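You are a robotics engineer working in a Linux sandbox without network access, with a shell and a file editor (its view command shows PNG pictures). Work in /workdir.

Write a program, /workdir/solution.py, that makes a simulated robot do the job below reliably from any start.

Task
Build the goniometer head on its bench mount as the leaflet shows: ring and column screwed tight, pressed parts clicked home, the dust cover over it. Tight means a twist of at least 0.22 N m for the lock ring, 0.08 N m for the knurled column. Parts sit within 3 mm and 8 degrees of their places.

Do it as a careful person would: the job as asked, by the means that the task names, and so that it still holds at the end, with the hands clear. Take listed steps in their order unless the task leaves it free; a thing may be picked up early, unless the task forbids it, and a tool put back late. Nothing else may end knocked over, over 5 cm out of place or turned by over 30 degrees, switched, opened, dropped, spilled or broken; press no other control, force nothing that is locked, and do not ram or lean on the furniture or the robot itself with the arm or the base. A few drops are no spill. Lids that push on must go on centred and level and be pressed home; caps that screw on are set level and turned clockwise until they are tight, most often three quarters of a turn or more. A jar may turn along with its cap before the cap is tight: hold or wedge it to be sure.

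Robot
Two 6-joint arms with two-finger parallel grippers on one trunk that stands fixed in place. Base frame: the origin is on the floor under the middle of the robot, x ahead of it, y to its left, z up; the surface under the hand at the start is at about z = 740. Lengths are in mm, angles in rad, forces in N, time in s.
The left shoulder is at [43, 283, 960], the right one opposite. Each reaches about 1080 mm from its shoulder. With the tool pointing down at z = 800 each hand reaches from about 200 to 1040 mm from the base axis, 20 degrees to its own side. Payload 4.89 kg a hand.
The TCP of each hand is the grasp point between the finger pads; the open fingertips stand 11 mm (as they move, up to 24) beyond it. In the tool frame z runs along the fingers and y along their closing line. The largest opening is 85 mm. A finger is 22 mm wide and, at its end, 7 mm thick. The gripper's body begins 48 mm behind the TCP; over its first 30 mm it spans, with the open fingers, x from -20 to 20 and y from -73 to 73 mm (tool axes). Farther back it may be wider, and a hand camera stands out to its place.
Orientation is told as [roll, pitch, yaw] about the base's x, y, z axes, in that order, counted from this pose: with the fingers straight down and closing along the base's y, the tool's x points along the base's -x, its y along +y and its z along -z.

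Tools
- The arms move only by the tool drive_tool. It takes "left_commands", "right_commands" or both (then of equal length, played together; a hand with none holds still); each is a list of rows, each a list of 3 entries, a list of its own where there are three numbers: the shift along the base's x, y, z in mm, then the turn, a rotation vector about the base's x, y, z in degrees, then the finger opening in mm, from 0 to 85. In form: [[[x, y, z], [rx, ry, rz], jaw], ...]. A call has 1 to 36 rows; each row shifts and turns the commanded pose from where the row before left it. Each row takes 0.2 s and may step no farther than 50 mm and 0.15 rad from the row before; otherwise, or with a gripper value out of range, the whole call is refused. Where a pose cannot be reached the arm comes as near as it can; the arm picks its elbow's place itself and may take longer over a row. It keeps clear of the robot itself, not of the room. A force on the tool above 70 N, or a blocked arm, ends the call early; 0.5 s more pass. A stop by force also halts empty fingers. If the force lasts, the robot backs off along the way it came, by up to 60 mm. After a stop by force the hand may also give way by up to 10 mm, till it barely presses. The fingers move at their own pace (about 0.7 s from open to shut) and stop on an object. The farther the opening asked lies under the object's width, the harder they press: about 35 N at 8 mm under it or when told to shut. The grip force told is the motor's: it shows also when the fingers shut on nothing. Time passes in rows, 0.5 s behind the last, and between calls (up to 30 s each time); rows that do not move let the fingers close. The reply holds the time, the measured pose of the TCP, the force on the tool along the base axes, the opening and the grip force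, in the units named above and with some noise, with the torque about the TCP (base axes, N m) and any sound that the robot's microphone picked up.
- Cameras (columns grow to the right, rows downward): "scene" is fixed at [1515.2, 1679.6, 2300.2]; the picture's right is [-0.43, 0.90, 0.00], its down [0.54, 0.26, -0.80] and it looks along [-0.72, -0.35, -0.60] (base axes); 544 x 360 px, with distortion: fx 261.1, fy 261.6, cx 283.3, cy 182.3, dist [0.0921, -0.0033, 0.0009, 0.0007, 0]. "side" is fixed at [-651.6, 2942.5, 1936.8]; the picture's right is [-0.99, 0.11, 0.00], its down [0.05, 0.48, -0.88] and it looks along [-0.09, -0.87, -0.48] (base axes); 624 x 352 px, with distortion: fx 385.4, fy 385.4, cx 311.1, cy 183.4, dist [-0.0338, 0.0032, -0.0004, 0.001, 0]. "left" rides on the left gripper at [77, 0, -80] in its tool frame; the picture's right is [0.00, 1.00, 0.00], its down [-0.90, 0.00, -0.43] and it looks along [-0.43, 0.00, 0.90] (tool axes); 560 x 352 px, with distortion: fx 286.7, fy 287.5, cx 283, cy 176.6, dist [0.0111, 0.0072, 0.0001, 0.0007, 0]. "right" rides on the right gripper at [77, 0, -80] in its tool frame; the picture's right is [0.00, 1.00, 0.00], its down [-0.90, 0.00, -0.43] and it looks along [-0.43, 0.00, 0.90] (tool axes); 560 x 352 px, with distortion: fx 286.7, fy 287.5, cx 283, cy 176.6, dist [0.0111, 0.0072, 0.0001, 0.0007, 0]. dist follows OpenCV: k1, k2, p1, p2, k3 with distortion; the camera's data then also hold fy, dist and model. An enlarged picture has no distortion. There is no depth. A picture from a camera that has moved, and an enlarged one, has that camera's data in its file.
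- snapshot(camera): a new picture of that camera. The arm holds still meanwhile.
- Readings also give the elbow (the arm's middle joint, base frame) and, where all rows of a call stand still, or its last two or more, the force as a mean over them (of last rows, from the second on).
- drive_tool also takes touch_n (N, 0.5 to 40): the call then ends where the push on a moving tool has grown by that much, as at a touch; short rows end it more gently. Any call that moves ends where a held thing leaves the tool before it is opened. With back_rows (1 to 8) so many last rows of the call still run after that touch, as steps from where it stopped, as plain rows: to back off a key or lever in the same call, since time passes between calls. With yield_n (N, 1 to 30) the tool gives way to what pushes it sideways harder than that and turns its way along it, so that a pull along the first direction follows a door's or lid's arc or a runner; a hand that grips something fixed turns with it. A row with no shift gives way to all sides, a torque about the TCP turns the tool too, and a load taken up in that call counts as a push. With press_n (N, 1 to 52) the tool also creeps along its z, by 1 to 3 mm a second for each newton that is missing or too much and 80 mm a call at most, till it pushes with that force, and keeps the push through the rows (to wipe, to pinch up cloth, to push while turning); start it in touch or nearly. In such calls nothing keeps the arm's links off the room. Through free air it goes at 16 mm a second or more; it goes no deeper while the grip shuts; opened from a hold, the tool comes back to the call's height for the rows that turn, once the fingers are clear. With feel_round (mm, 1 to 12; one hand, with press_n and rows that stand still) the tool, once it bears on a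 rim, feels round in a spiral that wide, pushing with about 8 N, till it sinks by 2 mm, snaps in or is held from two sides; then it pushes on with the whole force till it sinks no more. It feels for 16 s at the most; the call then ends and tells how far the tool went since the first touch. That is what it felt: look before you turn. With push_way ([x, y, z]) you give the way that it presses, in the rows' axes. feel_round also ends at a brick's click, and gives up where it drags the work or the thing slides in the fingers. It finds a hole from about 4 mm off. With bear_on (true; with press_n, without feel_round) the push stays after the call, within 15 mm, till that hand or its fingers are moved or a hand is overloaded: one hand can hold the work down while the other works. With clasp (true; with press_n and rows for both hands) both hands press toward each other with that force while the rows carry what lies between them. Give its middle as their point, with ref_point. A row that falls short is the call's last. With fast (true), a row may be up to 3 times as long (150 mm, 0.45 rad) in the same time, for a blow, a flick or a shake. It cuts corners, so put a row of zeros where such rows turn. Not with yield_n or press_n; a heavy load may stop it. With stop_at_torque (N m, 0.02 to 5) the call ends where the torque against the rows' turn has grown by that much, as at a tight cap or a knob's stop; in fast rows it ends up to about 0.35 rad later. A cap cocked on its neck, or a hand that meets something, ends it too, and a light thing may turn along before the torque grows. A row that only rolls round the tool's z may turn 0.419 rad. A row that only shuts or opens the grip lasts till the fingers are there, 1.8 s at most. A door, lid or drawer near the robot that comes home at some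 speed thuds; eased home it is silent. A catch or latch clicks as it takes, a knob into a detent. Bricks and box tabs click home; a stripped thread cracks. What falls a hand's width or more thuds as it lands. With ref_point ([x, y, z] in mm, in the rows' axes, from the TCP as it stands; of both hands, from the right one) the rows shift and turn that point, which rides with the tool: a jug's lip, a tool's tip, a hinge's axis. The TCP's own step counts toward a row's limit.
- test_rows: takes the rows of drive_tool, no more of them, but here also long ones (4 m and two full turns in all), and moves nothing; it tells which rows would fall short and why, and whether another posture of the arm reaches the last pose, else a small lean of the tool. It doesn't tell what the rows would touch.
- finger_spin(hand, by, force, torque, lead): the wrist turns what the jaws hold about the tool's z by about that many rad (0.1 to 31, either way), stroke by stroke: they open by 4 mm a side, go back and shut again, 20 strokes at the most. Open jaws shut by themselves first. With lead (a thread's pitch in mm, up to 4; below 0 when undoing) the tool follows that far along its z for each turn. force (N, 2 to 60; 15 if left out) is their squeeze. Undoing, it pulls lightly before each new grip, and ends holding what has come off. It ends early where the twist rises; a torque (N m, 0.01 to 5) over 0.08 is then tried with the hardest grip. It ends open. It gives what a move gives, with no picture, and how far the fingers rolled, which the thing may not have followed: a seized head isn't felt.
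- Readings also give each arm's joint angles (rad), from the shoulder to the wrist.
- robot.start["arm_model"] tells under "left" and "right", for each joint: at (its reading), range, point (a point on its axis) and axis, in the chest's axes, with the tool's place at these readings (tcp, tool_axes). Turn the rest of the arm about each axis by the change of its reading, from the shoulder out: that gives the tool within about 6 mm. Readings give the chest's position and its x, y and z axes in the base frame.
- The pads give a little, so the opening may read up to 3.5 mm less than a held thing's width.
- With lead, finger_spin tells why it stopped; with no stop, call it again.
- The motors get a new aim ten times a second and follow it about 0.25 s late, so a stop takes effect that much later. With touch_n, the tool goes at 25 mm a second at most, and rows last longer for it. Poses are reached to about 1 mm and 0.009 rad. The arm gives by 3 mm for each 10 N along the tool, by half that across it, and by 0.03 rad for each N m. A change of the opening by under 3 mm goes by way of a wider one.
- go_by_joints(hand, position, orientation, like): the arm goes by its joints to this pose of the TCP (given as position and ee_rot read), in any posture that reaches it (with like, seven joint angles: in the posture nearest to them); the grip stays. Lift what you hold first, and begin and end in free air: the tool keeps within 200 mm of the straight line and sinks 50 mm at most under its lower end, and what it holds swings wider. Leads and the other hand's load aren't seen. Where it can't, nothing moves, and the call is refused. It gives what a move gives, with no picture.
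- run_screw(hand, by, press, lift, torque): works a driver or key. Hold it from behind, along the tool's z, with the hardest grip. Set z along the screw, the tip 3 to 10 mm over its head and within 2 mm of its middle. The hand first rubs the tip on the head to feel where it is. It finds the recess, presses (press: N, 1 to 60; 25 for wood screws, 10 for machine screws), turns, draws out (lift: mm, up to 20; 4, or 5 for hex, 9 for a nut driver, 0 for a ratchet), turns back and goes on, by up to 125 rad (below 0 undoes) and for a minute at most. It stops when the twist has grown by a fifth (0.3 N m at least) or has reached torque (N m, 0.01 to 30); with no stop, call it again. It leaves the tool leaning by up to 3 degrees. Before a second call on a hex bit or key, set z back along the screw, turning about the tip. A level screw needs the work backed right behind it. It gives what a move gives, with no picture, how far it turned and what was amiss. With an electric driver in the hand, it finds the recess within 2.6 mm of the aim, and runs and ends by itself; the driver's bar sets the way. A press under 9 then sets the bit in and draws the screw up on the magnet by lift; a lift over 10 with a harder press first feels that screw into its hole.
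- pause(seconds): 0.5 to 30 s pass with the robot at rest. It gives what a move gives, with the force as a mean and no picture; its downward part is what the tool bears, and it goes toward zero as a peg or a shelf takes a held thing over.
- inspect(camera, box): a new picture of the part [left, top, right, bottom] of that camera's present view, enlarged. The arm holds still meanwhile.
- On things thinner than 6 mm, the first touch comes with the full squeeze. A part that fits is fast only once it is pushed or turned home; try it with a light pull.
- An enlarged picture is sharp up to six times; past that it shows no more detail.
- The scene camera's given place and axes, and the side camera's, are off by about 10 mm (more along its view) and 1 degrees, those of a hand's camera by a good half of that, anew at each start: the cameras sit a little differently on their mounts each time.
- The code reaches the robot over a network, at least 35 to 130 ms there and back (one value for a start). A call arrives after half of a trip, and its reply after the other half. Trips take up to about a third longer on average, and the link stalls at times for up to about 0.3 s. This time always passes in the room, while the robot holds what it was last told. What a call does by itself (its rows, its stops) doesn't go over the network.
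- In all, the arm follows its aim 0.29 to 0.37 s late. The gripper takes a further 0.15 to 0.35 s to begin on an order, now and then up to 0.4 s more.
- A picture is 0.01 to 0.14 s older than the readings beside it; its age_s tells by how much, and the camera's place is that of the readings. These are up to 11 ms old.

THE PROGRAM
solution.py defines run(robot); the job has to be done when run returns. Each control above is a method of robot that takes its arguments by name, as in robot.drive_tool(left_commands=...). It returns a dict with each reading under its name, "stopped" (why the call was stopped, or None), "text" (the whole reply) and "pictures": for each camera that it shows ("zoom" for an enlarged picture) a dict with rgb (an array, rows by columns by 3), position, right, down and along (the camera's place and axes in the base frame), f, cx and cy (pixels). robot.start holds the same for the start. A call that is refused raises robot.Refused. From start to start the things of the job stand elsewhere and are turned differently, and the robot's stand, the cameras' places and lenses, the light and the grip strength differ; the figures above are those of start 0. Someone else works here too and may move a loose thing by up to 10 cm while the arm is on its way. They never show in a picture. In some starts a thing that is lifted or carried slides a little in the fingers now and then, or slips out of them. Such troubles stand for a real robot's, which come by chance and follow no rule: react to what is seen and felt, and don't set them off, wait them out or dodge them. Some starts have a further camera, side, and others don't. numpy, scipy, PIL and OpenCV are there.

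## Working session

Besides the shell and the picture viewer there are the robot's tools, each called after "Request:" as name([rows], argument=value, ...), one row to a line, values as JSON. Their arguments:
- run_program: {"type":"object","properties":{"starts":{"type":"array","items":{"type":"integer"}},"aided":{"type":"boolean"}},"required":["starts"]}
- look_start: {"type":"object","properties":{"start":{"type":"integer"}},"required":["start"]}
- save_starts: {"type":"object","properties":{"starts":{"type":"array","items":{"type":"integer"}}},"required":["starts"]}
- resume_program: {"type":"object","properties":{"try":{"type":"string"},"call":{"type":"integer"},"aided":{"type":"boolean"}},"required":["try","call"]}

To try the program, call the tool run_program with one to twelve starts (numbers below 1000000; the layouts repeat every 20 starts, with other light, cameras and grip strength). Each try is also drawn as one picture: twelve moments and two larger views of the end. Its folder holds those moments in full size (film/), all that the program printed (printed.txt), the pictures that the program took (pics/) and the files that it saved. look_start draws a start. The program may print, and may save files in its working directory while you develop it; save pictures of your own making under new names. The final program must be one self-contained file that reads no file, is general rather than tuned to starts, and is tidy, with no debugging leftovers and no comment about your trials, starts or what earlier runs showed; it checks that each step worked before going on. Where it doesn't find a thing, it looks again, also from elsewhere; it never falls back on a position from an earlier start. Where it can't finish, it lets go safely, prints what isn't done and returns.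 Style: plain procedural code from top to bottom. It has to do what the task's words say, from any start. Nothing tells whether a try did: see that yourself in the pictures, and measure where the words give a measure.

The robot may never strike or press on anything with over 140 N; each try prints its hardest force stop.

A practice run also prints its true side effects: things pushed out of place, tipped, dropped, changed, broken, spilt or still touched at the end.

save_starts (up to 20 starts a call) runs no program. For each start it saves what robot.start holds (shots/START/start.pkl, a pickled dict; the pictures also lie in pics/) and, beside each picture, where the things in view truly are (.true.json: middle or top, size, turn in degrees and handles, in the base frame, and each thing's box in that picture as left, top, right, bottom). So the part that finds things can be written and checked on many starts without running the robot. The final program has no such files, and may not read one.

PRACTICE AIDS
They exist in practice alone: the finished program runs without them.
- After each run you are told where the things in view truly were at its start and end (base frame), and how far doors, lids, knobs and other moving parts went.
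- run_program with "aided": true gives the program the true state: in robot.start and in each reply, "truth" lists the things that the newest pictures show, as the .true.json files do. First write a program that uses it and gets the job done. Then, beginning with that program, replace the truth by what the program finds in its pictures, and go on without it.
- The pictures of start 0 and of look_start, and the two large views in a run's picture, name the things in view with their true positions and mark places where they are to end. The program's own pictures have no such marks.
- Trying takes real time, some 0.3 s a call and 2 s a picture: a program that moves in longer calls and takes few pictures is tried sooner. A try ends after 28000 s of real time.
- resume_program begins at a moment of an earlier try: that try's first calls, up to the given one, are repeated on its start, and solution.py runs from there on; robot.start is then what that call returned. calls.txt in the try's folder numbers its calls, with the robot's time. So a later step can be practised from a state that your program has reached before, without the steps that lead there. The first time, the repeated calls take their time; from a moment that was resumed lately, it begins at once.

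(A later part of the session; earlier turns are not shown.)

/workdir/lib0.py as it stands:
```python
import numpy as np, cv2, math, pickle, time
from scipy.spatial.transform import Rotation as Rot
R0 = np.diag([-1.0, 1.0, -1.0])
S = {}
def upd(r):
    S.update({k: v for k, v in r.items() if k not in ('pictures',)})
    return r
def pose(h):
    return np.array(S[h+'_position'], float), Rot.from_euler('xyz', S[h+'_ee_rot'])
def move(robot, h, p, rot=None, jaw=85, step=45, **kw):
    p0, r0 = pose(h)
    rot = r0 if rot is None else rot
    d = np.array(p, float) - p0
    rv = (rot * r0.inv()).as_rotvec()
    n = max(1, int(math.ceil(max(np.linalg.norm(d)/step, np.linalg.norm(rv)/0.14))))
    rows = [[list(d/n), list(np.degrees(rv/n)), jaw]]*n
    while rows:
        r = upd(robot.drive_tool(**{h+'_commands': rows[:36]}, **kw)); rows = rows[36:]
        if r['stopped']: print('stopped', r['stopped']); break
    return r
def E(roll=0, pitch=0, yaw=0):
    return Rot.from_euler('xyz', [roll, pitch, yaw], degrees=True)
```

Request:
run_program(starts=[1], aided=true)

```text
start 1: the program ran to its end; ended at 3 s after 11 calls; force stops 0; side effects: none; picture: runs/002_start1/film.png
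truly, at the start (base frame, mm): head base middle [598.0, 173.0, 763.0], turned 119.0 degrees; lower slide middle [519.0, 268.0, 757.0], turned 47.0 degrees; orange sample pin middle [520.0, -230.0, 771.0], turned -90.0 degrees; dust cover middle [708.0, -294.0, 825.0], turned -167.0 degrees; lock ring middle [596.0, 255.0, 756.0], turned -168.0 degrees; rail plate middle [681.0, -96.0, 755.0], turned 81.0 degrees; stop pin middle [538.0, 208.0, 763.0], turned -128.0 degrees; stop pin middle [649.0, 18.0, 763.0], turned 152.0 degrees; pin cup middle [485.0, 1.0, 755.0], turned -75.0 degrees; bench mount middle [570.0, 20.0, 767.0], turned -90.0 degrees; goniometer head board middle [590.0, 20.0, 752.0], turned -90.0 degrees; goniometer head leaflet middle [862.0, 14.0, 873.0], turned -89.0 degrees
truly, at the end (base frame, mm): head base middle [598.0, 173.0, 763.0], turned 119.0 degrees; lower slide middle [519.0, 268.0, 757.0], turned 47.0 degrees; orange sample pin middle [520.0, -230.0, 771.0], turned -90.0 degrees; dust cover middle [708.0, -294.0, 825.0], turned -167.0 degrees; lock ring middle [596.0, 255.0, 756.0], turned -168.0 degrees; rail plate middle [681.0, -96.0, 755.0], turned 81.0 degrees; stop pin middle [649.0, 18.0, 763.0], turned 152.0 degrees; pin cup middle [485.0, 1.0, 755.0], turned -75.0 degrees; goniometer head leaflet middle [862.0, 14.0, 873.0], turned -89.0 degrees; bench mount middle [570.0, 20.0, 767.0], turned -90.0 degrees; goniometer head board middle [590.0, 20.0, 752.0], turned -90.0 degrees
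clock: 2.1
left_position: [719.7, 13.7, 1040.5]
left_ee_rot: [0.0, -0.435, 0.0]
left_contact_force: [0.0, -0.9, 0.3]
left_moment: [-0.01, -0.01, 0.03]
left_opening: 85.1
left_grip_force: 0.2
left_joint angles: [0.433, 0.511, 0.0, 1.34, 2.251, 1.749, 0.398]
left_elbow: [246.9, 327.8, 1329.6]
right_position: [607.4, -329.3, 1095.3]
right_ee_rot: [0.0, 0.0, 0.0]
right_contact_force: [-0.3, 0.2, -0.1]
right_moment: [0.0, -0.03, 0.0]
right_opening: 85.1
right_grip_force: 0.0
right_joint angles: [-0.079, 0.115, 0.0, 1.569, 1.686, 1.571, -0.08]
right_elbow: [111.8, -413.7, 1382.1]
left joints allow a turn about the tool's z of: [3.316, -2.618]
chest position: [0.0, -0.0, 960.1]
chest axes: [[1.0, -0.0001, 0.0], [0.0001, 1.0, 0.0], [0.0, 0.0, 1.0]]
dict_keys(['stopped', 'text', 'clock', 'left_position', 'left_ee_rot', 'left_contact_force', 'left_moment', 'left_opening', 'left_grip_force', 'left_joint angles', 'left_elbow', 'right_position', 'right_ee_rot', 'right_contact_force', 'right_moment', 'right_opening', 'right_grip_force', 'right_joint angles', 'right_elbow', "left joints allow a turn about the tool's z of", 'chest position', 'chest axes', 'truth', 'pictures']) dict_keys([])
taken
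3.01 times; it has an f, cx and cy of its own
{'position': array([ 616.7,   14.5, 1080.8]), 'right': array([ 0.0022,  1.    , -0.004 ]), 'down': array([0.6364, 0.0017, 0.7714]), 'along': array([ 0.7714, -0.0042, -0.6364]), 'f': 863.9, 'cx': -143.8, 'cy': -170.8, 'age_s': 0.095, 'rgb': (350, 560, 3)}
```

```bash
cd /workdir; ls -R runs/002_start1; cat runs/002_start1/calls.txt | head -20; cat runs/002_start1/pics/*zoom.json | head -c 600
```

```text
runs/002_start1:
calls.txt
film
film.png
pics
printed.txt
solution.py

runs/002_start1/film:
00_0s.png
01_0s.png
02_0s.png
03_0s.png
04_0s.png
05_0s.png
06_3s.png
07_3s.png
08_3s.png
09_3s.png
10_3s.png
11_3s.png

runs/002_start1/pics:
000_left.json
000_left.png
000_right.json
000_right.png
000_scene.json
000_scene.png
000_side.json
000_side.png
002_left.json
002_left.png
003_zoom.json
003_zoom.png
004_zoom.json
004_zoom.png
005_zoom.json
005_zoom.png
006_zoom.json
006_zoom.png
007_zoom.json
007_zoom.png
008_zoom.json
008_zoom.png
009_zoom.json
009_zoom.png
010_zoom.json
010_zoom.png
011_zoom.json
011_zoom.png
1 2.1 s drive_tool
2 2.2 s snapshot
3 2.2 s inspect
4 2.3 s inspect
5 2.4 s inspect
6 2.5 s inspect
7 2.5 s inspect
8 2.6 s inspect
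9 2.6 s inspect
10 2.7 s inspect
11 2.8 s inspect
{"position": [616.6, 14.0, 1080.7], "right": [0.0017, 1.0, -0.0028], "down": [0.6371, 0.001, 0.7708], "along": [0.7708, -0.003, -0.6371], "f": 864.6, "cx": 633.9, "cy": 528.2, "age_s": 0.075}{"position": [616.6, 14.3, 1080.7], "right": [0.0018, 1.0, -0.0032], "down": [0.6368, 0.0013, 0.7711], "along": [0.7711, -0.0034, -0.6368], "f": 865.8, "cx": 243.9, "cy": 529.1, "age_s": 0.078}{"position": [616.6, 14.4, 1080.7], "right": [0.0019, 1.0, -0.0036], "down": [0.6365, 0.0015, 0.7713], "along": [0.7713, -0.0037, -0.6365], "f": 863.9, "cx": -143.8, "cy": 527.3, "age_s": 0.082}{"position": [616.6, 1
```

View /workdir/runs/002_start1/film.png

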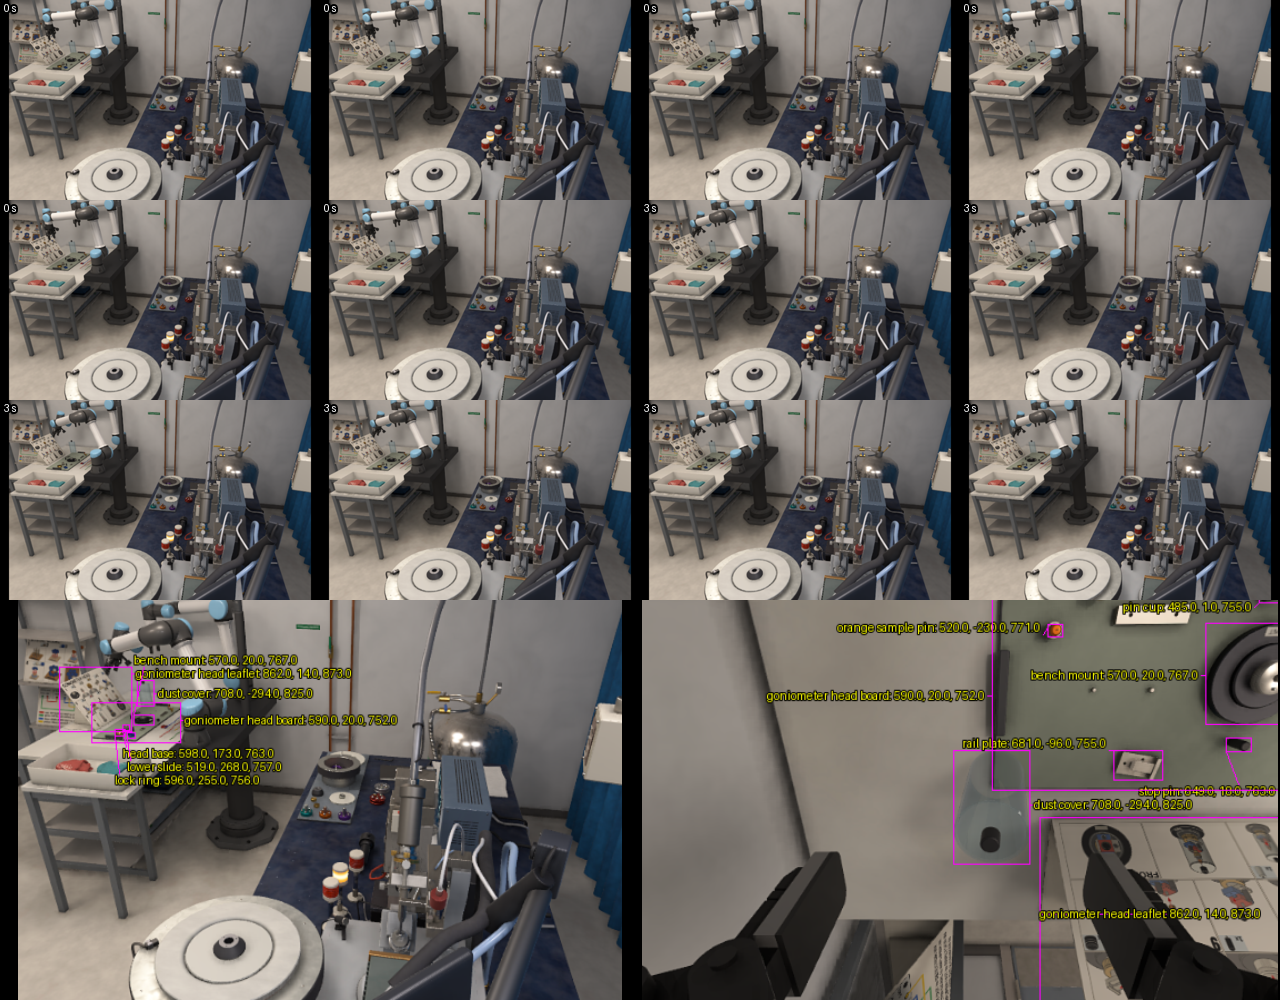

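```bash
cd /workdir; python3 -c "
import cv2, numpy as np
m=cv2.imread('runs/002_start1/pics/002_left.png'); cv2.imwrite('v/a.png',cv2.resize(m[::-1,::-1],None,fx=2,fy=2,interpolation=cv2.INTER_CUBIC))
"
```

```text
(no output)
```

View /workdir/v/a.png

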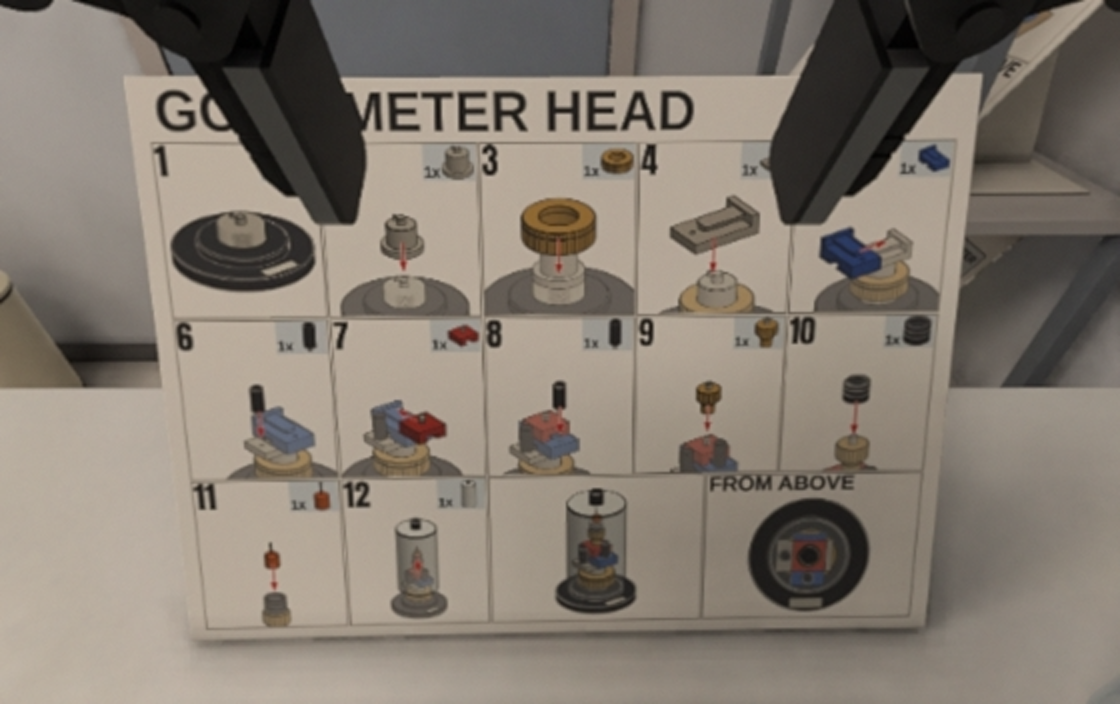

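```bash
cd /workdir; cat >> lib0.py <<'EOF'
def proj(pic, P):
    d = np.asarray(P, float) - pic['position']
    z = d @ pic['along']
    return np.stack([pic['cx'] + pic['f']*(d @ pic['right'])/z, pic['cy'] + pic['f']*(d @ pic['down'])/z], -1)
def ray(pic, u, v):
    d = pic['along'] + pic['right']*(u-pic['cx'])/pic['f'] + pic['down']*(v-pic['cy'])/pic['f']
    return d/np.linalg.norm(d)
EOF
cat lib0.py > solution.py; cat >> solution.py <<'EOF'
def run(robot):
    upd(robot.start)
    r = move(robot, 'left', [720, 14, 1040], E(0,-25,0))
    robot.pause(seconds=0.5)
    pic = robot.snapshot(camera='left')['pictures']['left']
    # panel centres in the turned 2x picture
    P = [(240,230),(402,230),(560,230),(716,230),(875,228),(255,398),(410,398),(560,396),(710,395),(858,392),(268,555),(416,552),(595,550),(808,545)]
    n = np.array([-265,0,96.5]); n=n/np.linalg.norm(n); c=np.array([862-48,14,873.])
    pts=[]
    for u,v in P:
        d = ray(pic, 560-u/2, 352-v/2)
        pts.append(pic['position'] + d*((c-pic['position'])@n)/(d@n))
    print(np.round(pts))
    for k in range(3):
        if k==0: move(robot, 'left', [730, 14, 1110], E(0,-35,0))
        if k==1: move(robot, 'left', [720, 14, 1040], E(0,-25,0))
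        robot.pause(seconds=0.5)
        pic = robot.snapshot(camera='left')['pictures']['left']
        for p in pts[5*k:5*k+5]:
            u,v = proj(pic,p)
            robot.inspect(camera='left', box=[int(u-55), int(v-48), int(u+55), int(v+2)])
            robot.inspect(camera='left', box=[int(u-55), int(v-2), int(u+55), int(v+48)])
EOF
```

```text
(no output)
```

Request:
run_program(starts=[1], aided=true)

```text
start 1: the program ran to its end; ended at 11 s after 39 calls; force stops 0; side effects: none; picture: runs/003_start1/film.png
truly, at the start (base frame, mm): head base middle [598.0, 173.0, 763.0], turned 119.0 degrees; lower slide middle [519.0, 268.0, 757.0], turned 47.0 degrees; orange sample pin middle [520.0, -230.0, 771.0], turned -90.0 degrees; dust cover middle [708.0, -294.0, 825.0], turned -167.0 degrees; lock ring middle [596.0, 255.0, 756.0], turned -168.0 degrees; rail plate middle [681.0, -96.0, 755.0], turned 81.0 degrees; stop pin middle [538.0, 208.0, 763.0], turned -128.0 degrees; stop pin middle [649.0, 18.0, 763.0], turned 152.0 degrees; pin cup middle [485.0, 1.0, 755.0], turned -75.0 degrees; bench mount middle [570.0, 20.0, 767.0], turned -90.0 degrees; goniometer head board middle [590.0, 20.0, 752.0], turned -90.0 degrees; goniometer head leaflet middle [862.0, 14.0, 873.0], turned -89.0 degrees
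truly, at the end (base frame, mm): head base middle [598.0, 173.0, 763.0], turned 119.0 degrees; lower slide middle [519.0, 268.0, 757.0], turned 47.0 degrees; orange sample pin middle [520.0, -230.0, 771.0], turned -90.0 degrees; dust cover middle [708.0, -294.0, 825.0], turned -167.0 degrees; lock ring middle [596.0, 255.0, 756.0], turned -168.0 degrees; rail plate middle [681.0, -96.0, 755.0], turned 81.0 degrees; stop pin middle [649.0, 18.0, 763.0], turned 152.0 degrees; pin cup middle [485.0, 1.0, 755.0], turned -75.0 degrees; goniometer head leaflet middle [862.0, 14.0, 873.0], turned -89.0 degrees; bench mount middle [570.0, 20.0, 767.0], turned -90.0 degrees; goniometer head board middle [590.0, 20.0, 752.0], turned -90.0 degrees
[[ 846.  152.  960.]
 [ 846.   81.  961.]
 [ 846.   11.  961.]
 [ 846.  -58.  961.]
 [ 846. -128.  962.]
 [ 818.  159.  884.]
 [ 818.   84.  884.]
 [ 819.   10.  886.]
 [ 819.  -63.  886.]
 [ 819. -135.  888.]
 [ 786.  168.  797.]
 [ 787.   88.  799.]
 [ 788.   -9.  800.]
 [ 789. -124.  803.]]
```

```bash
cd /workdir; python3 -c "
import cv2, numpy as np, glob
fs=sorted(glob.glob('runs/003_start1/pics/*zoom.png'))
ims=[cv2.imread(f) for f in fs]
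print([m.shape for m in ims])
P=[np.vstack([ims[2*i],ims[2*i+1][20:]])[::-1,::-1] for i in range(14)]
P=[cv2.resize(p,(560,490)) for p in P]
cv2.imwrite('v/a.png',np.vstack([np.hstack(P[0:3]),np.hstack(P[3:6])]))
cv2.imwrite('v/b.png',np.vstack([np.hstack(P[6:9]),np.hstack(P[9:12])]))
cv2.imwrite('v/c.png',cv2.resize(np.hstack(P[12:14]),None,fx=1.5,fy=1.5,interpolation=cv2.INTER_CUBIC))
"
```

```text
[(350, 560, 3), (350, 560, 3), (350, 560, 3), (350, 560, 3), (350, 560, 3), (350, 560, 3), (350, 560, 3), (350, 560, 3), (350, 560, 3), (350, 560, 3), (350, 560, 3), (350, 560, 3), (350, 560, 3), (350, 560, 3), (350, 560, 3), (350, 560, 3), (350, 560, 3), (350, 560, 3), (350, 560, 3), (350, 560, 3), (350, 560, 3), (350, 560, 3), (350, 560, 3), (350, 560, 3), (350, 560, 3), (350, 560, 3), (350, 560, 3), (350, 560, 3)]
```

View /workdir/v/a.png

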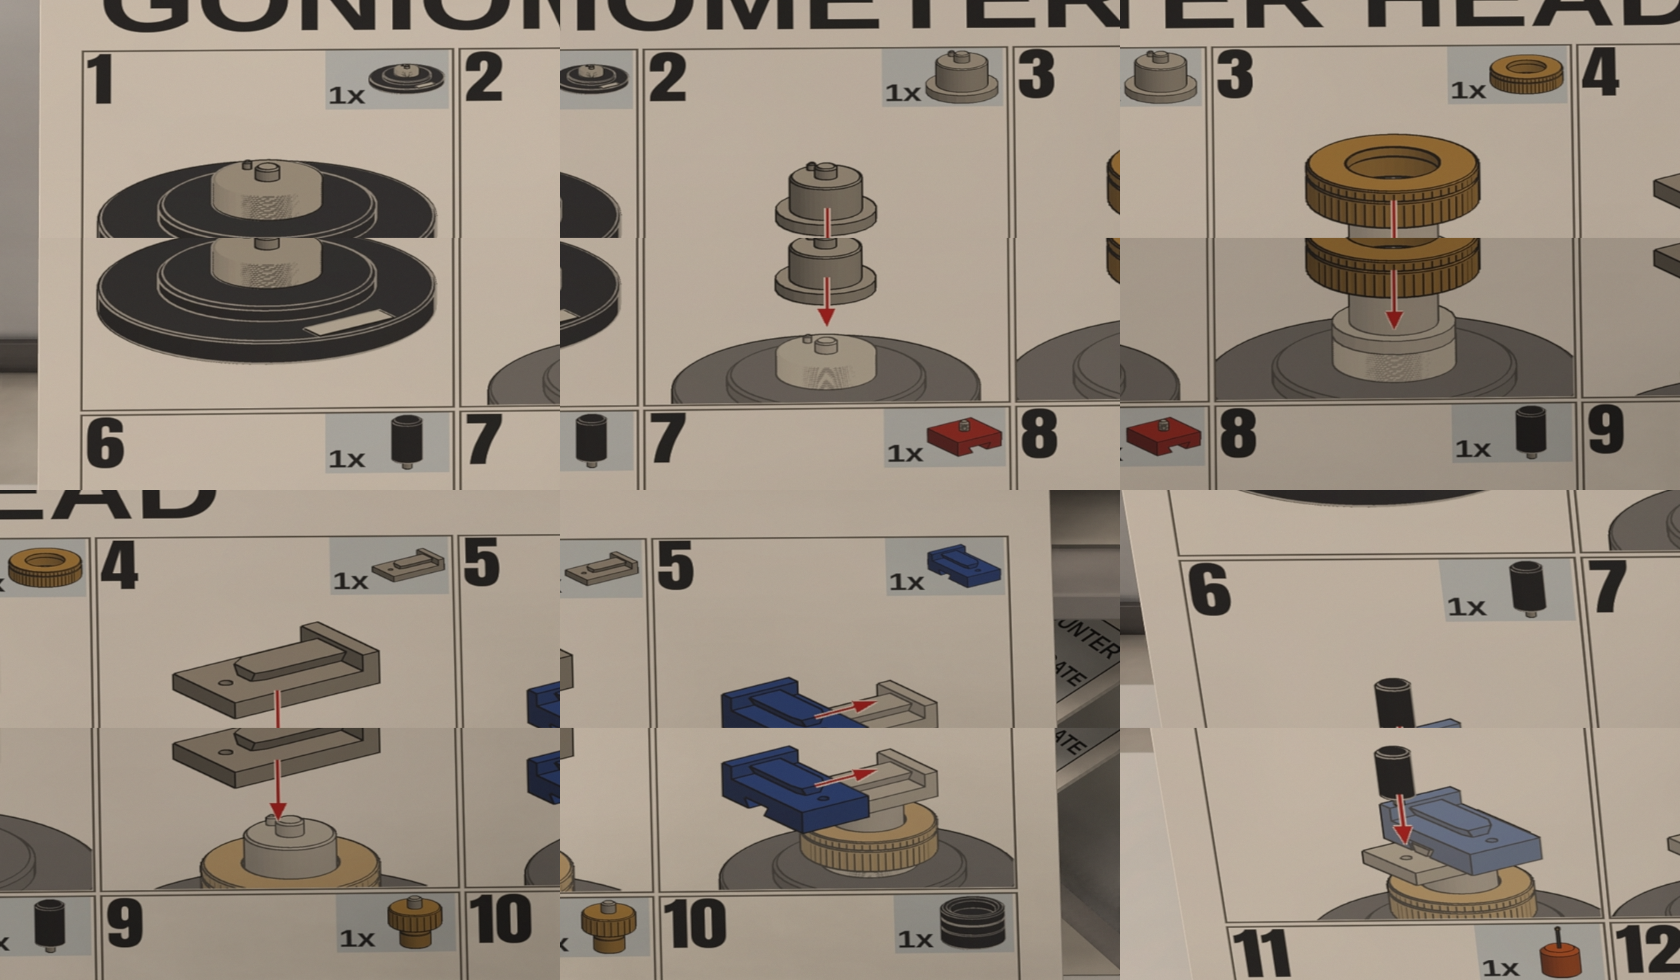

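View /workdir/v/b.png

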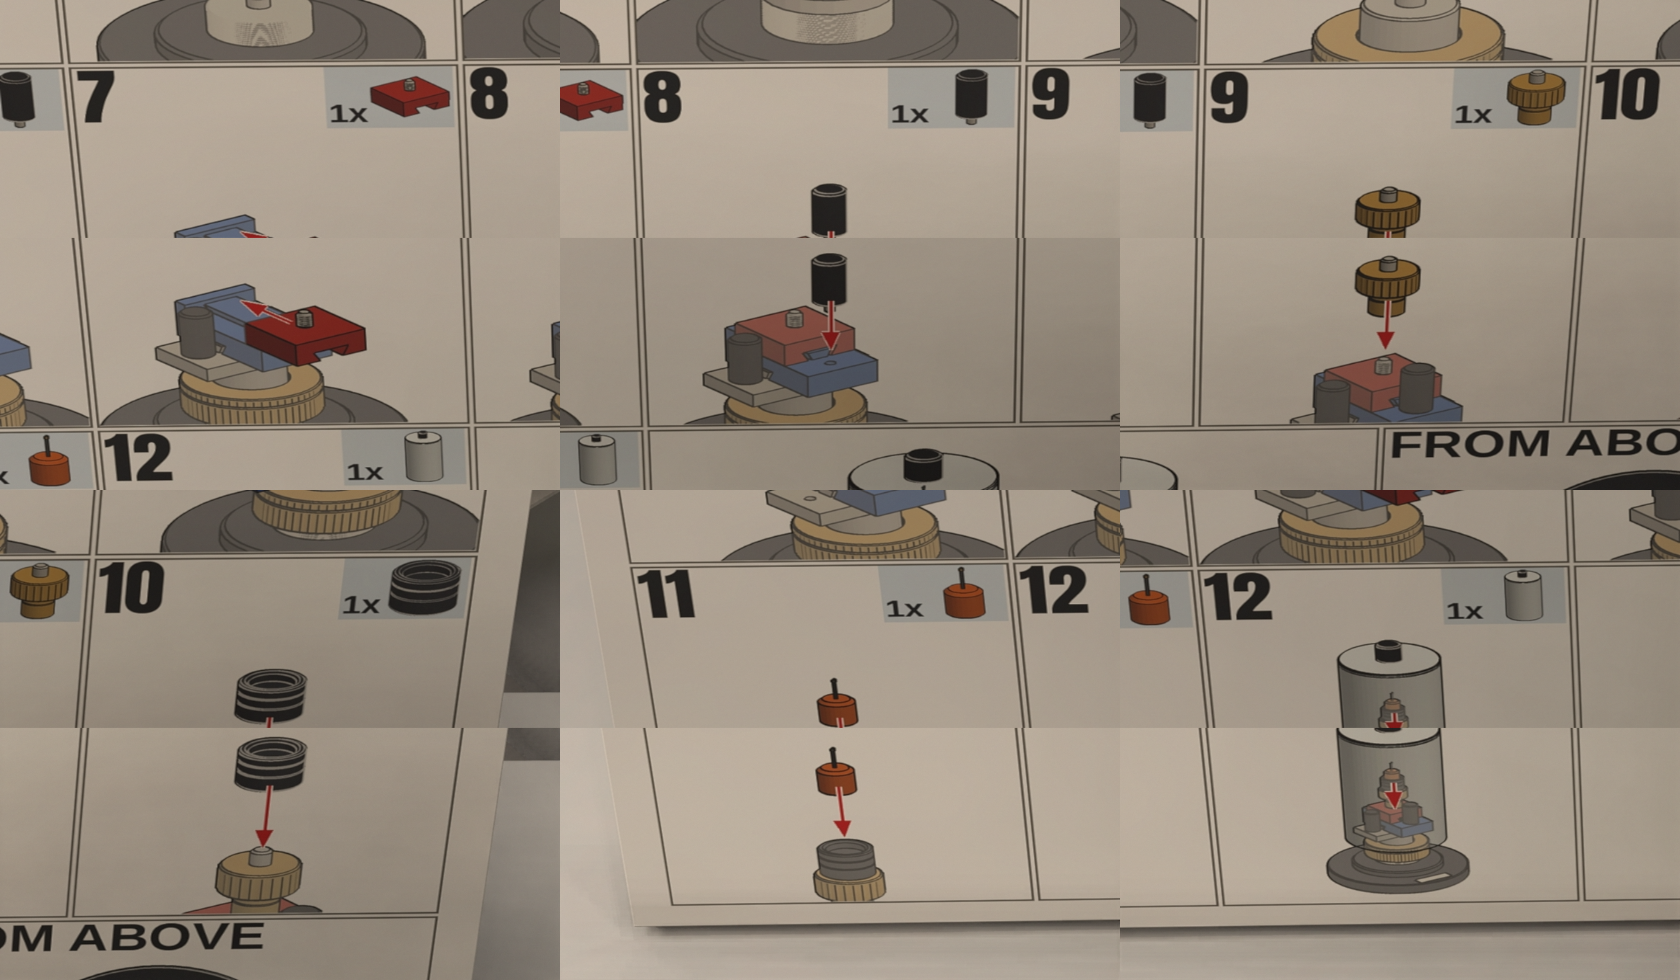

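View /workdir/v/c.png

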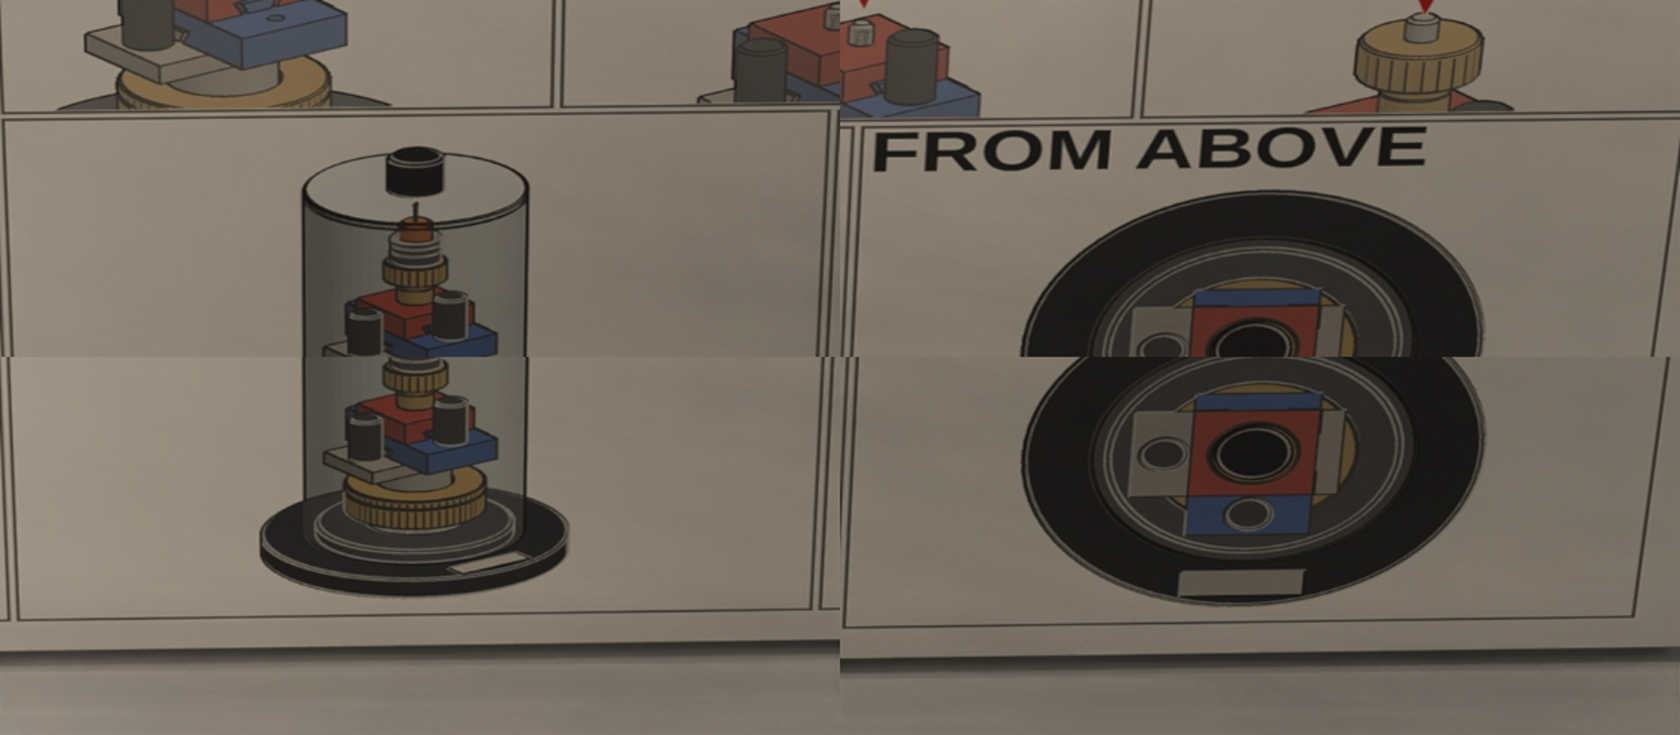

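```bash
cd /workdir; cat >> lib0.py <<'EOF'
def tool_R(rot): return rot.as_matrix() @ R0
def aim(P, rot, dist):
    """TCP position that puts P on the camera's axis at that distance."""
    R = tool_R(rot)
    return np.array(P, float) - R @ (np.array([77,0,-80.]) + dist*np.array([-0.43,0,0.903]))
def zoom(robot, h, P, w=94):
    p, rot = pose(h); R = tool_R(rot)
    pic = dict(position=p+R@np.array([77,0,-80.]), right=R@np.array([0,1,0.]), down=R@np.array([-0.903,0,-0.43]), along=R@np.array([-0.43,0,0.903]), f=286.7,cx=280,cy=176)
    u,v = proj(pic,P); hh=w*350/560
    r = upd(robot.inspect(camera=h, box=[int(u-w/2), int(v-hh/2), int(u+w/2), int(v+hh/2)]))
    return r['pictures']['zoom']
EOF
cat lib0.py > solution.py; cat >> solution.py <<'EOF'
def run(robot):
    upd(robot.start)
    T = robot.start['truth']
    print(T if not isinstance(T,dict) else T.keys())
    things = T['things'] if isinstance(T,dict) else T
    move(robot, 'left', [450, 520, 1100], E(0,0,0))
    n=0
    for t in things:
        if t['name'] in ('dust cover','goniometer head board','goniometer head leaflet'): continue
        P = np.array(t['centre'])
        if t['name']=='bench mount': P[2]=778
        p,_ = pose('right')
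        move(robot,'right',[p[0],p[1],1020])
        q = aim(P,E(0,0,0),190)
        near = np.hypot(P[0]-550,P[1]+354)<160
        move(robot,'right',[q[0],q[1],1020],E(0,0,0))
        for k,rot in enumerate([E(0,25,0),E(0,0,0),E(0,0,80),E(0,0,-80)]):
            d = 330 if near else 190
            r=move(robot,'right',aim(P,rot,d),rot)
            upd(robot.pause(seconds=0.5))
            print(n,t['name'],k,S['right_position'],np.round(aim(P,rot,d),1),S['right_ee_rot'],S['right_joint angles']); n+=1
            zoom(robot,'right',P, 94 if max(t['size'])<40 else 130)
EOF
```

```text
(no output)
```

Request:
run_program(starts=[0], aided=true)

```text
start 0: the program ran to its end; ended at 210 s after 155 calls; force stops 0; side effects: none; picture: runs/004_start0/film.png
truly, at the start (base frame, mm): head base middle [526.0, 31.0, 755.0], turned 156.0 degrees; lower slide middle [779.0, 134.0, 757.0], turned 102.0 degrees; upper slide middle [718.0, 73.0, 758.0], turned 125.0 degrees; orange sample pin middle [620.0, -280.0, 771.0], turned -90.0 degrees; dust cover middle [550.0, -354.0, 824.0], turned 177.0 degrees; lock ring middle [681.0, 221.0, 756.0], turned -49.0 degrees; rail plate middle [806.0, 199.0, 755.0], turned -25.0 degrees; stop pin middle [541.0, -237.0, 755.0], turned -103.0 degrees; stop pin middle [628.0, -232.0, 763.0], turned 50.0 degrees; knurled column middle [861.0, -354.0, 755.0], turned 112.0 degrees; pin cup middle [840.0, -2.0, 749.0], turned -88.0 degrees; bench mount middle [670.0, -30.0, 767.0], turned -90.0 degrees; goniometer head board middle [690.0, -30.0, 752.0], turned -90.0 degrees
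truly, at the end (base frame, mm): head base middle [526.0, 31.0, 755.0], turned 156.0 degrees; lower slide middle [779.0, 134.0, 757.0], turned 102.0 degrees; upper slide middle [718.0, 73.0, 758.0], turned 125.0 degrees; dust cover middle [550.0, -354.0, 824.0], turned 177.0 degrees; lock ring middle [681.0, 221.0, 756.0], turned -49.0 degrees; rail plate middle [806.0, 199.0, 755.0], turned -25.0 degrees; stop pin middle [628.0, -232.0, 763.0], turned 50.0 degrees; pin cup middle [840.0, -2.0, 749.0], turned -88.0 degrees; bench mount middle [670.0, -30.0, 767.0], turned -90.0 degrees; goniometer head board middle [690.0, -30.0, 752.0], turned -90.0 degrees; goniometer head leaflet middle [960.0, -29.0, 873.0], turned -92.0 degrees; teal t-shirt middle [429.0, 722.0, 764.0]; laundry basket middle [535.0, 725.0, 785.0], turned 0.0 degrees; red t-shirt middle [641.0, 728.0, 764.0]
, 0.0, 1.463, 1.421, 1.538, 0.075]
25 stop pin 1 [475.6, -237.9, 972.5] [ 476.1 -237.   973. ] [-0.002, -0.004, 0.002] [0.113, -0.047, 0.0, 2.068, 2.025, 1.573, 0.112]
26 stop pin 2 [529.0, -301.6, 973.2] [ 529.7 -300.9  973. ] [-0.002, 0.005, 1.398] [-0.03, 0.028, 0.0, 1.991, 2.019, 1.576, -1.428]
27 stop pin 3 [528.5, -173.3, 972.4] [ 529.7 -173.1  973. ] [0.002, 0.002, -1.396] [0.229, 0.134, 0.0, 1.876, 2.012, 1.569, 1.623]
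28 stop pin 0 [661.5, -232.7, 987.8] [ 661.3 -232.   988. ] [-0.005, 0.431, -0.005] [0.077, 0.592, 0.0, 1.141, 1.304, 1.541, 0.073]
29 stop pin 1 [563.4, -231.5, 980.8] [ 563.1 -232.   981. ] [0.005, -0.002, -0.003] [0.103, 0.145, 0.0, 1.841, 1.988, 1.566, 0.108]
30 stop pin 2 [616.3, -295.5, 980.8] [ 616.7 -295.9  981. ] [0.0, 0.0, 1.4] [-0.017, 0.22, 0.0, 1.749, 1.969, 1.571, -1.417]
31 stop pin 3 [616.0, -167.9, 981.0] [ 616.7 -168.1  981. ] [0.0, 0.0, -1.4] [0.204, 0.311, 0.0, 1.63, 1.941, 1.571, 1.604]
32 knurled column 0 [882.6, -354.1, 887.8] [ 895.4 -354.   840. ] [-0.002, 0.309, 0.004] [-0.075, 1.281, 0.0, 0.117, 1.091, 1.597, -0.075]
33 knurled column 1 [857.5, -354.0, 846.4] [ 856.3 -354.   846.6] [0.003, 0.002, -0.002] [-0.087, 0.871, 0.0, 1.079, 1.948, 1.567, -0.086]
34 knurled column 2 [859.9, -358.6, 847.0] [ 860.2 -358.6  846.6] [0.0, 0.003, 1.391] [-0.091, 0.876, 0.0, 1.07, 1.944, 1.574, -1.482]
35 knurled column 3 [860.1, -349.6, 846.5] [ 860.2 -349.4  846.6] [-0.004, 0.002, -1.387] [-0.08, 0.88, 0.0, 1.061, 1.936, 1.569, 1.307]
36 pin cup 0 [834.7, -20.1, 1009.4] [874.4  -2.  834. ] [0.007, 0.009, -0.07] [0.319, 1.169, 0.0, 0.073, 1.237, 1.562, 0.389]
37 pin cup 1 [834.6, -2.3, 840.7] [835.3  -2.  840.6] [0.002, 0.004, -0.001] [0.34, 1.122, 0.0, 0.606, 1.726, 1.569, 0.342]
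38 pin cup 2 [841.0, -5.8, 840.7] [839.2  -6.6 840.6] [0.002, -0.003, 1.398] [0.335, 1.136, 0.0, 0.578, 1.714, 1.567, -1.065]
39 pin cup 3 [838.8, 1.4, 841.6] [839.2   2.6 840.6] [-0.005, 0.0, -1.397] [0.344, 1.15, 0.0, 0.548, 1.691, 1.569, 1.74]
40 bench mount 0 [704.8, -29.8, 863.4] [704.4 -30.  863. ] [0.004, 0.44, 0.002] [0.321, 0.99, 0.0, 0.759, 1.332, 1.435, 0.291]
41 bench mount 1 [665.4, -29.1, 869.1] [665.3 -30.  869.6] [0.0, 0.0, 0.0] [0.386, 0.663, 0.0, 1.395, 2.058, 1.571, 0.386]
42 bench mount 2 [669.2, -34.8, 869.4] [669.2 -34.6 869.6] [0.002, 0.0, 1.388] [0.377, 0.663, 0.0, 1.393, 2.056, 1.569, -1.011]
43 bench mount 3 [669.1, -24.5, 869.5] [669.2 -25.4 869.6] [-0.009, 0.004, -1.389] [0.389, 0.677, 0.0, 1.367, 2.039, 1.566, 1.778]
```

```bash
cd /workdir; head -32 runs/004_start0/printed.txt | cut -c1-200; cat > mont.py <<'EOF'
import cv2, numpy as np, glob, sys
def mont(fs, out, cols=3, flip=False, scale=1.0, label=True, gamma=1.0):
    ims=[]
    for f in fs:
        m=cv2.imread(f) if isinstance(f,str) else f
        if gamma!=1: m=(255*(m/255.)**gamma).astype(np.uint8)
        if flip: m=m[::-1,::-1].copy()
        m=cv2.resize(m,(int(560*scale),int(350*scale)),interpolation=cv2.INTER_AREA if scale<1 else cv2.INTER_CUBIC)
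        if label and isinstance(f,str): cv2.putText(m,f.split('/')[-1][:-4][:28],(3,14),0,0.45,(0,0,255),1)
        ims.append(m)
    while len(ims)%cols: ims.append(np.zeros_like(ims[0]))
    cv2.imwrite(out,np.vstack([np.hstack(ims[i:i+cols]) for i in range(0,len(ims),cols)]))
if __name__=='__main__':
    fs=sorted(glob.glob(sys.argv[1]))
    a,b=int(sys.argv[2]),int(sys.argv[3])
    kw=eval('dict(%s)'%(sys.argv[5] if len(sys.argv)>5 else ''))
    mont(fs[a:b],sys.argv[4],**kw)
EOF
python3 mont.py 'runs/004_start0/pics/*zoom.png' 0 16 v/a.png 'cols=4,flip=True,scale=0.85,gamma=0.8';python3 mont.py 'runs/004_start0/pics/*zoom.png' 16 32 v/b.png 'cols=4,flip=True,scale=0.85,gamma=0.8';python3 mont.py 'runs/004_start0/pics/*zoom.png' 32 44 v/c.png 'cols=4,flip=True,scale=0.85,gamma=0.8'
```

```text
[{'name': 'head base', 'centre': [526.0, 31.0, 755.0], 'size': [36.0, 36.0, 30.0], 'yaw': 156.0, 'tilt': 0, 'foot_top_z': [740.0, 770.0]}, {'name': 'lower slide', 'centre': [779.0, 134.0, 757.0], 'siz
0 head base 0 [561.2, 30.4, 840.2] [560.4  31.  840. ] [0.002, 0.433, 0.003] [0.463, 0.764, 0.0, 1.251, 1.623, 1.382, 0.421]
1 head base 1 [520.3, 32.9, 845.3] [521.3  31.  846.6] [0.004, 0.005, -0.003] [0.565, 0.543, 0.0, 1.676, 2.217, 1.566, 0.569]
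2 head base 2 [526.3, 25.9, 846.5] [525.2  26.4 846.6] [-0.004, -0.002, 1.396] [0.555, 0.538, 0.0, 1.681, 2.224, 1.571, -0.843]
3 head base 3 [523.9, 36.0, 846.3] [525.2  35.6 846.6] [-0.002, -0.002, -1.393] [0.569, 0.552, 0.0, 1.658, 2.206, 1.571, 1.963]
4 lower slide 0 [743.1, 120.2, 1010.9] [813.4 134.  842. ] [0.005, 0.017, -0.171] [0.51, 1.192, 0.0, 0.021, 1.204, 1.555, 0.682]
5 lower slide 1 [774.6, 135.1, 849.2] [774.3 134.  848.6] [0.005, 0.002, -0.005] [0.511, 1.244, 0.0, 0.34, 1.587, 1.566, 0.515]
6 lower slide 2 [777.3, 128.4, 846.4] [778.2 129.4 848.6] [-0.002, -0.002, 1.398] [0.504, 1.23, 0.0, 0.374, 1.606, 1.571, -0.894]
7 lower slide 3 [777.6, 138.8, 849.3] [778.2 138.6 848.6] [-0.001, 0.002, -1.393] [0.513, 1.288, 0.0, 0.25, 1.538, 1.569, 1.906]
8 upper slide 0 [740.3, 71.6, 888.8] [752.4  73.  843. ] [0.003, 0.316, 0.0] [0.426, 1.318, 0.0, 0.044, 1.075, 1.438, 0.408]
9 upper slide 1 [713.3, 72.7, 849.9] [713.3  73.  849.6] [-0.003, -0.002, 0.0] [0.483, 0.915, 0.0, 0.988, 1.902, 1.574, 0.483]
10 upper slide 2 [716.7, 68.8, 849.7] [717.2  68.4 849.6] [-0.002, -0.002, 1.395] [0.475, 0.915, 0.0, 0.99, 1.906, 1.571, -0.92]
11 upper slide 3 [717.6, 77.1, 849.8] [717.2  77.6 849.6] [0.003, 0.002, -1.396] [0.483, 0.929, 0.0, 0.962, 1.894, 1.571, 1.881]
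12 orange sample pin 0 [653.0, -278.8, 996.4] [ 653.3 -280.   996. ] [-0.003, 0.437, 0.001] [0.012, 0.543, 0.0, 1.196, 1.302, 1.571, 0.009]
13 orange sample pin 1 [556.0, -280.4, 989.5] [ 555.1 -280.   989. ] [0.0, 0.0, 0.001] [0.01, 0.086, 0.0, 1.883, 1.97, 1.571, 0.009]
14 orange sample pin 2 [608.2, -343.9, 988.3] [ 608.7 -343.9  989. ] [0.003, 0.0, 1.395] [-0.106, 0.176, 0.0, 1.78, 1.955, 1.571, -1.503]
15 orange sample pin 3 [608.6, -216.0, 988.5] [ 608.7 -216.1  989. ] [-0.004, 0.005, -1.398] [0.122, 0.25, 0.0, 1.691, 1.936, 1.566, 1.522]
16 lock ring 0 [673.3, 199.3, 1008.0] [715.4 221.  841. ] [0.007, 0.021, -0.061] [0.63, 1.197, 0.0, 0.019, 1.204, 1.552, 0.691]
17 lock ring 1 [676.5, 221.9, 847.2] [676.3 221.  847.6] [-0.002, -0.002, 0.002] [0.654, 1.161, 0.0, 0.511, 1.674, 1.573, 0.654]
18 lock ring 2 [680.6, 215.2, 846.8] [680.2 216.4 847.6] [0.0, -0.004, 1.391] [0.644, 1.15, 0.0, 0.536, 1.688, 1.569, -0.745]
19 lock ring 3 [680.7, 225.2, 847.1] [680.2 225.6 847.6] [0.002, 0.007, -1.395] [0.653, 1.182, 0.0, 0.471, 1.658, 1.564, 2.047]
20 rail plate 0 [688.6, 220.8, 950.0] [840.4 199.  840. ] [0.003, 0.028, -1.295] [0.639, 1.262, 0.0, 0.045, 1.321, 1.546, 1.934]
21 rail plate 1 [697.7, 216.8, 939.6] [801.3 199.  846.6] [0.012, 0.03, -1.169] [0.628, 1.251, 0.0, 0.099, 1.368, 1.546, 1.798]
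22 rail plate 2 [706.9, 212.6, 929.0] [805.2 194.4 846.6] [0.017, 0.03, -0.9] [0.618, 1.302, 0.0, 0.019, 1.339, 1.541, 1.518]
23 rail plate 3 [713.6, 210.2, 921.1] [805.2 203.6 846.6] [0.026, 0.028, -0.934] [0.611, 1.269, 0.0, 0.112, 1.407, 1.543, 1.546]
24 stop pin 0 [574.9, -236.9, 980.2] [ 574.3 -237.   980. ] [-0.002, 0.438, -0.004] [0.079, 0.394, 0.0, 1.463, 1.421, 1.538, 0.075]
25 stop pin 1 [475.6, -237.9, 972.5] [ 476.1 -237.   973. ] [-0.002, -0.004, 0.002] [0.113, -0.047, 0.0, 2.068, 2.025, 1.573, 0.112]
26 stop pin 2 [529.0, -301.6, 973.2] [ 529.7 -300.9  973. ] [-0.002, 0.005, 1.398] [-0.03, 0.028, 0.0, 1.991, 2.019, 1.576, -1.428]
27 stop pin 3 [528.5, -173.3, 972.4] [ 529.7 -173.1  973. ] [0.002, 0.002, -1.396] [0.229, 0.134, 0.0, 1.876, 2.012, 1.569, 1.623]
28 stop pin 0 [661.5, -232.7, 987.8] [ 661.3 -232.   988. ] [-0.005, 0.431, -0.005] [0.077, 0.592, 0.0, 1.141, 1.304, 1.541, 0.073]
29 stop pin 1 [563.4, -231.5, 980.8] [ 563.1 -232.   981. ] [0.005, -0.002, -0.003] [0.103, 0.145, 0.0, 1.841, 1.988, 1.566, 0.108]
30 stop pin 2 [616.3, -295.5, 980.8] [ 616.7 -295.9  981. ] [0.0, 0.0, 1.4] [-0.017, 0.22, 0.0, 1.749, 1.969, 1.571, -1.417]
```

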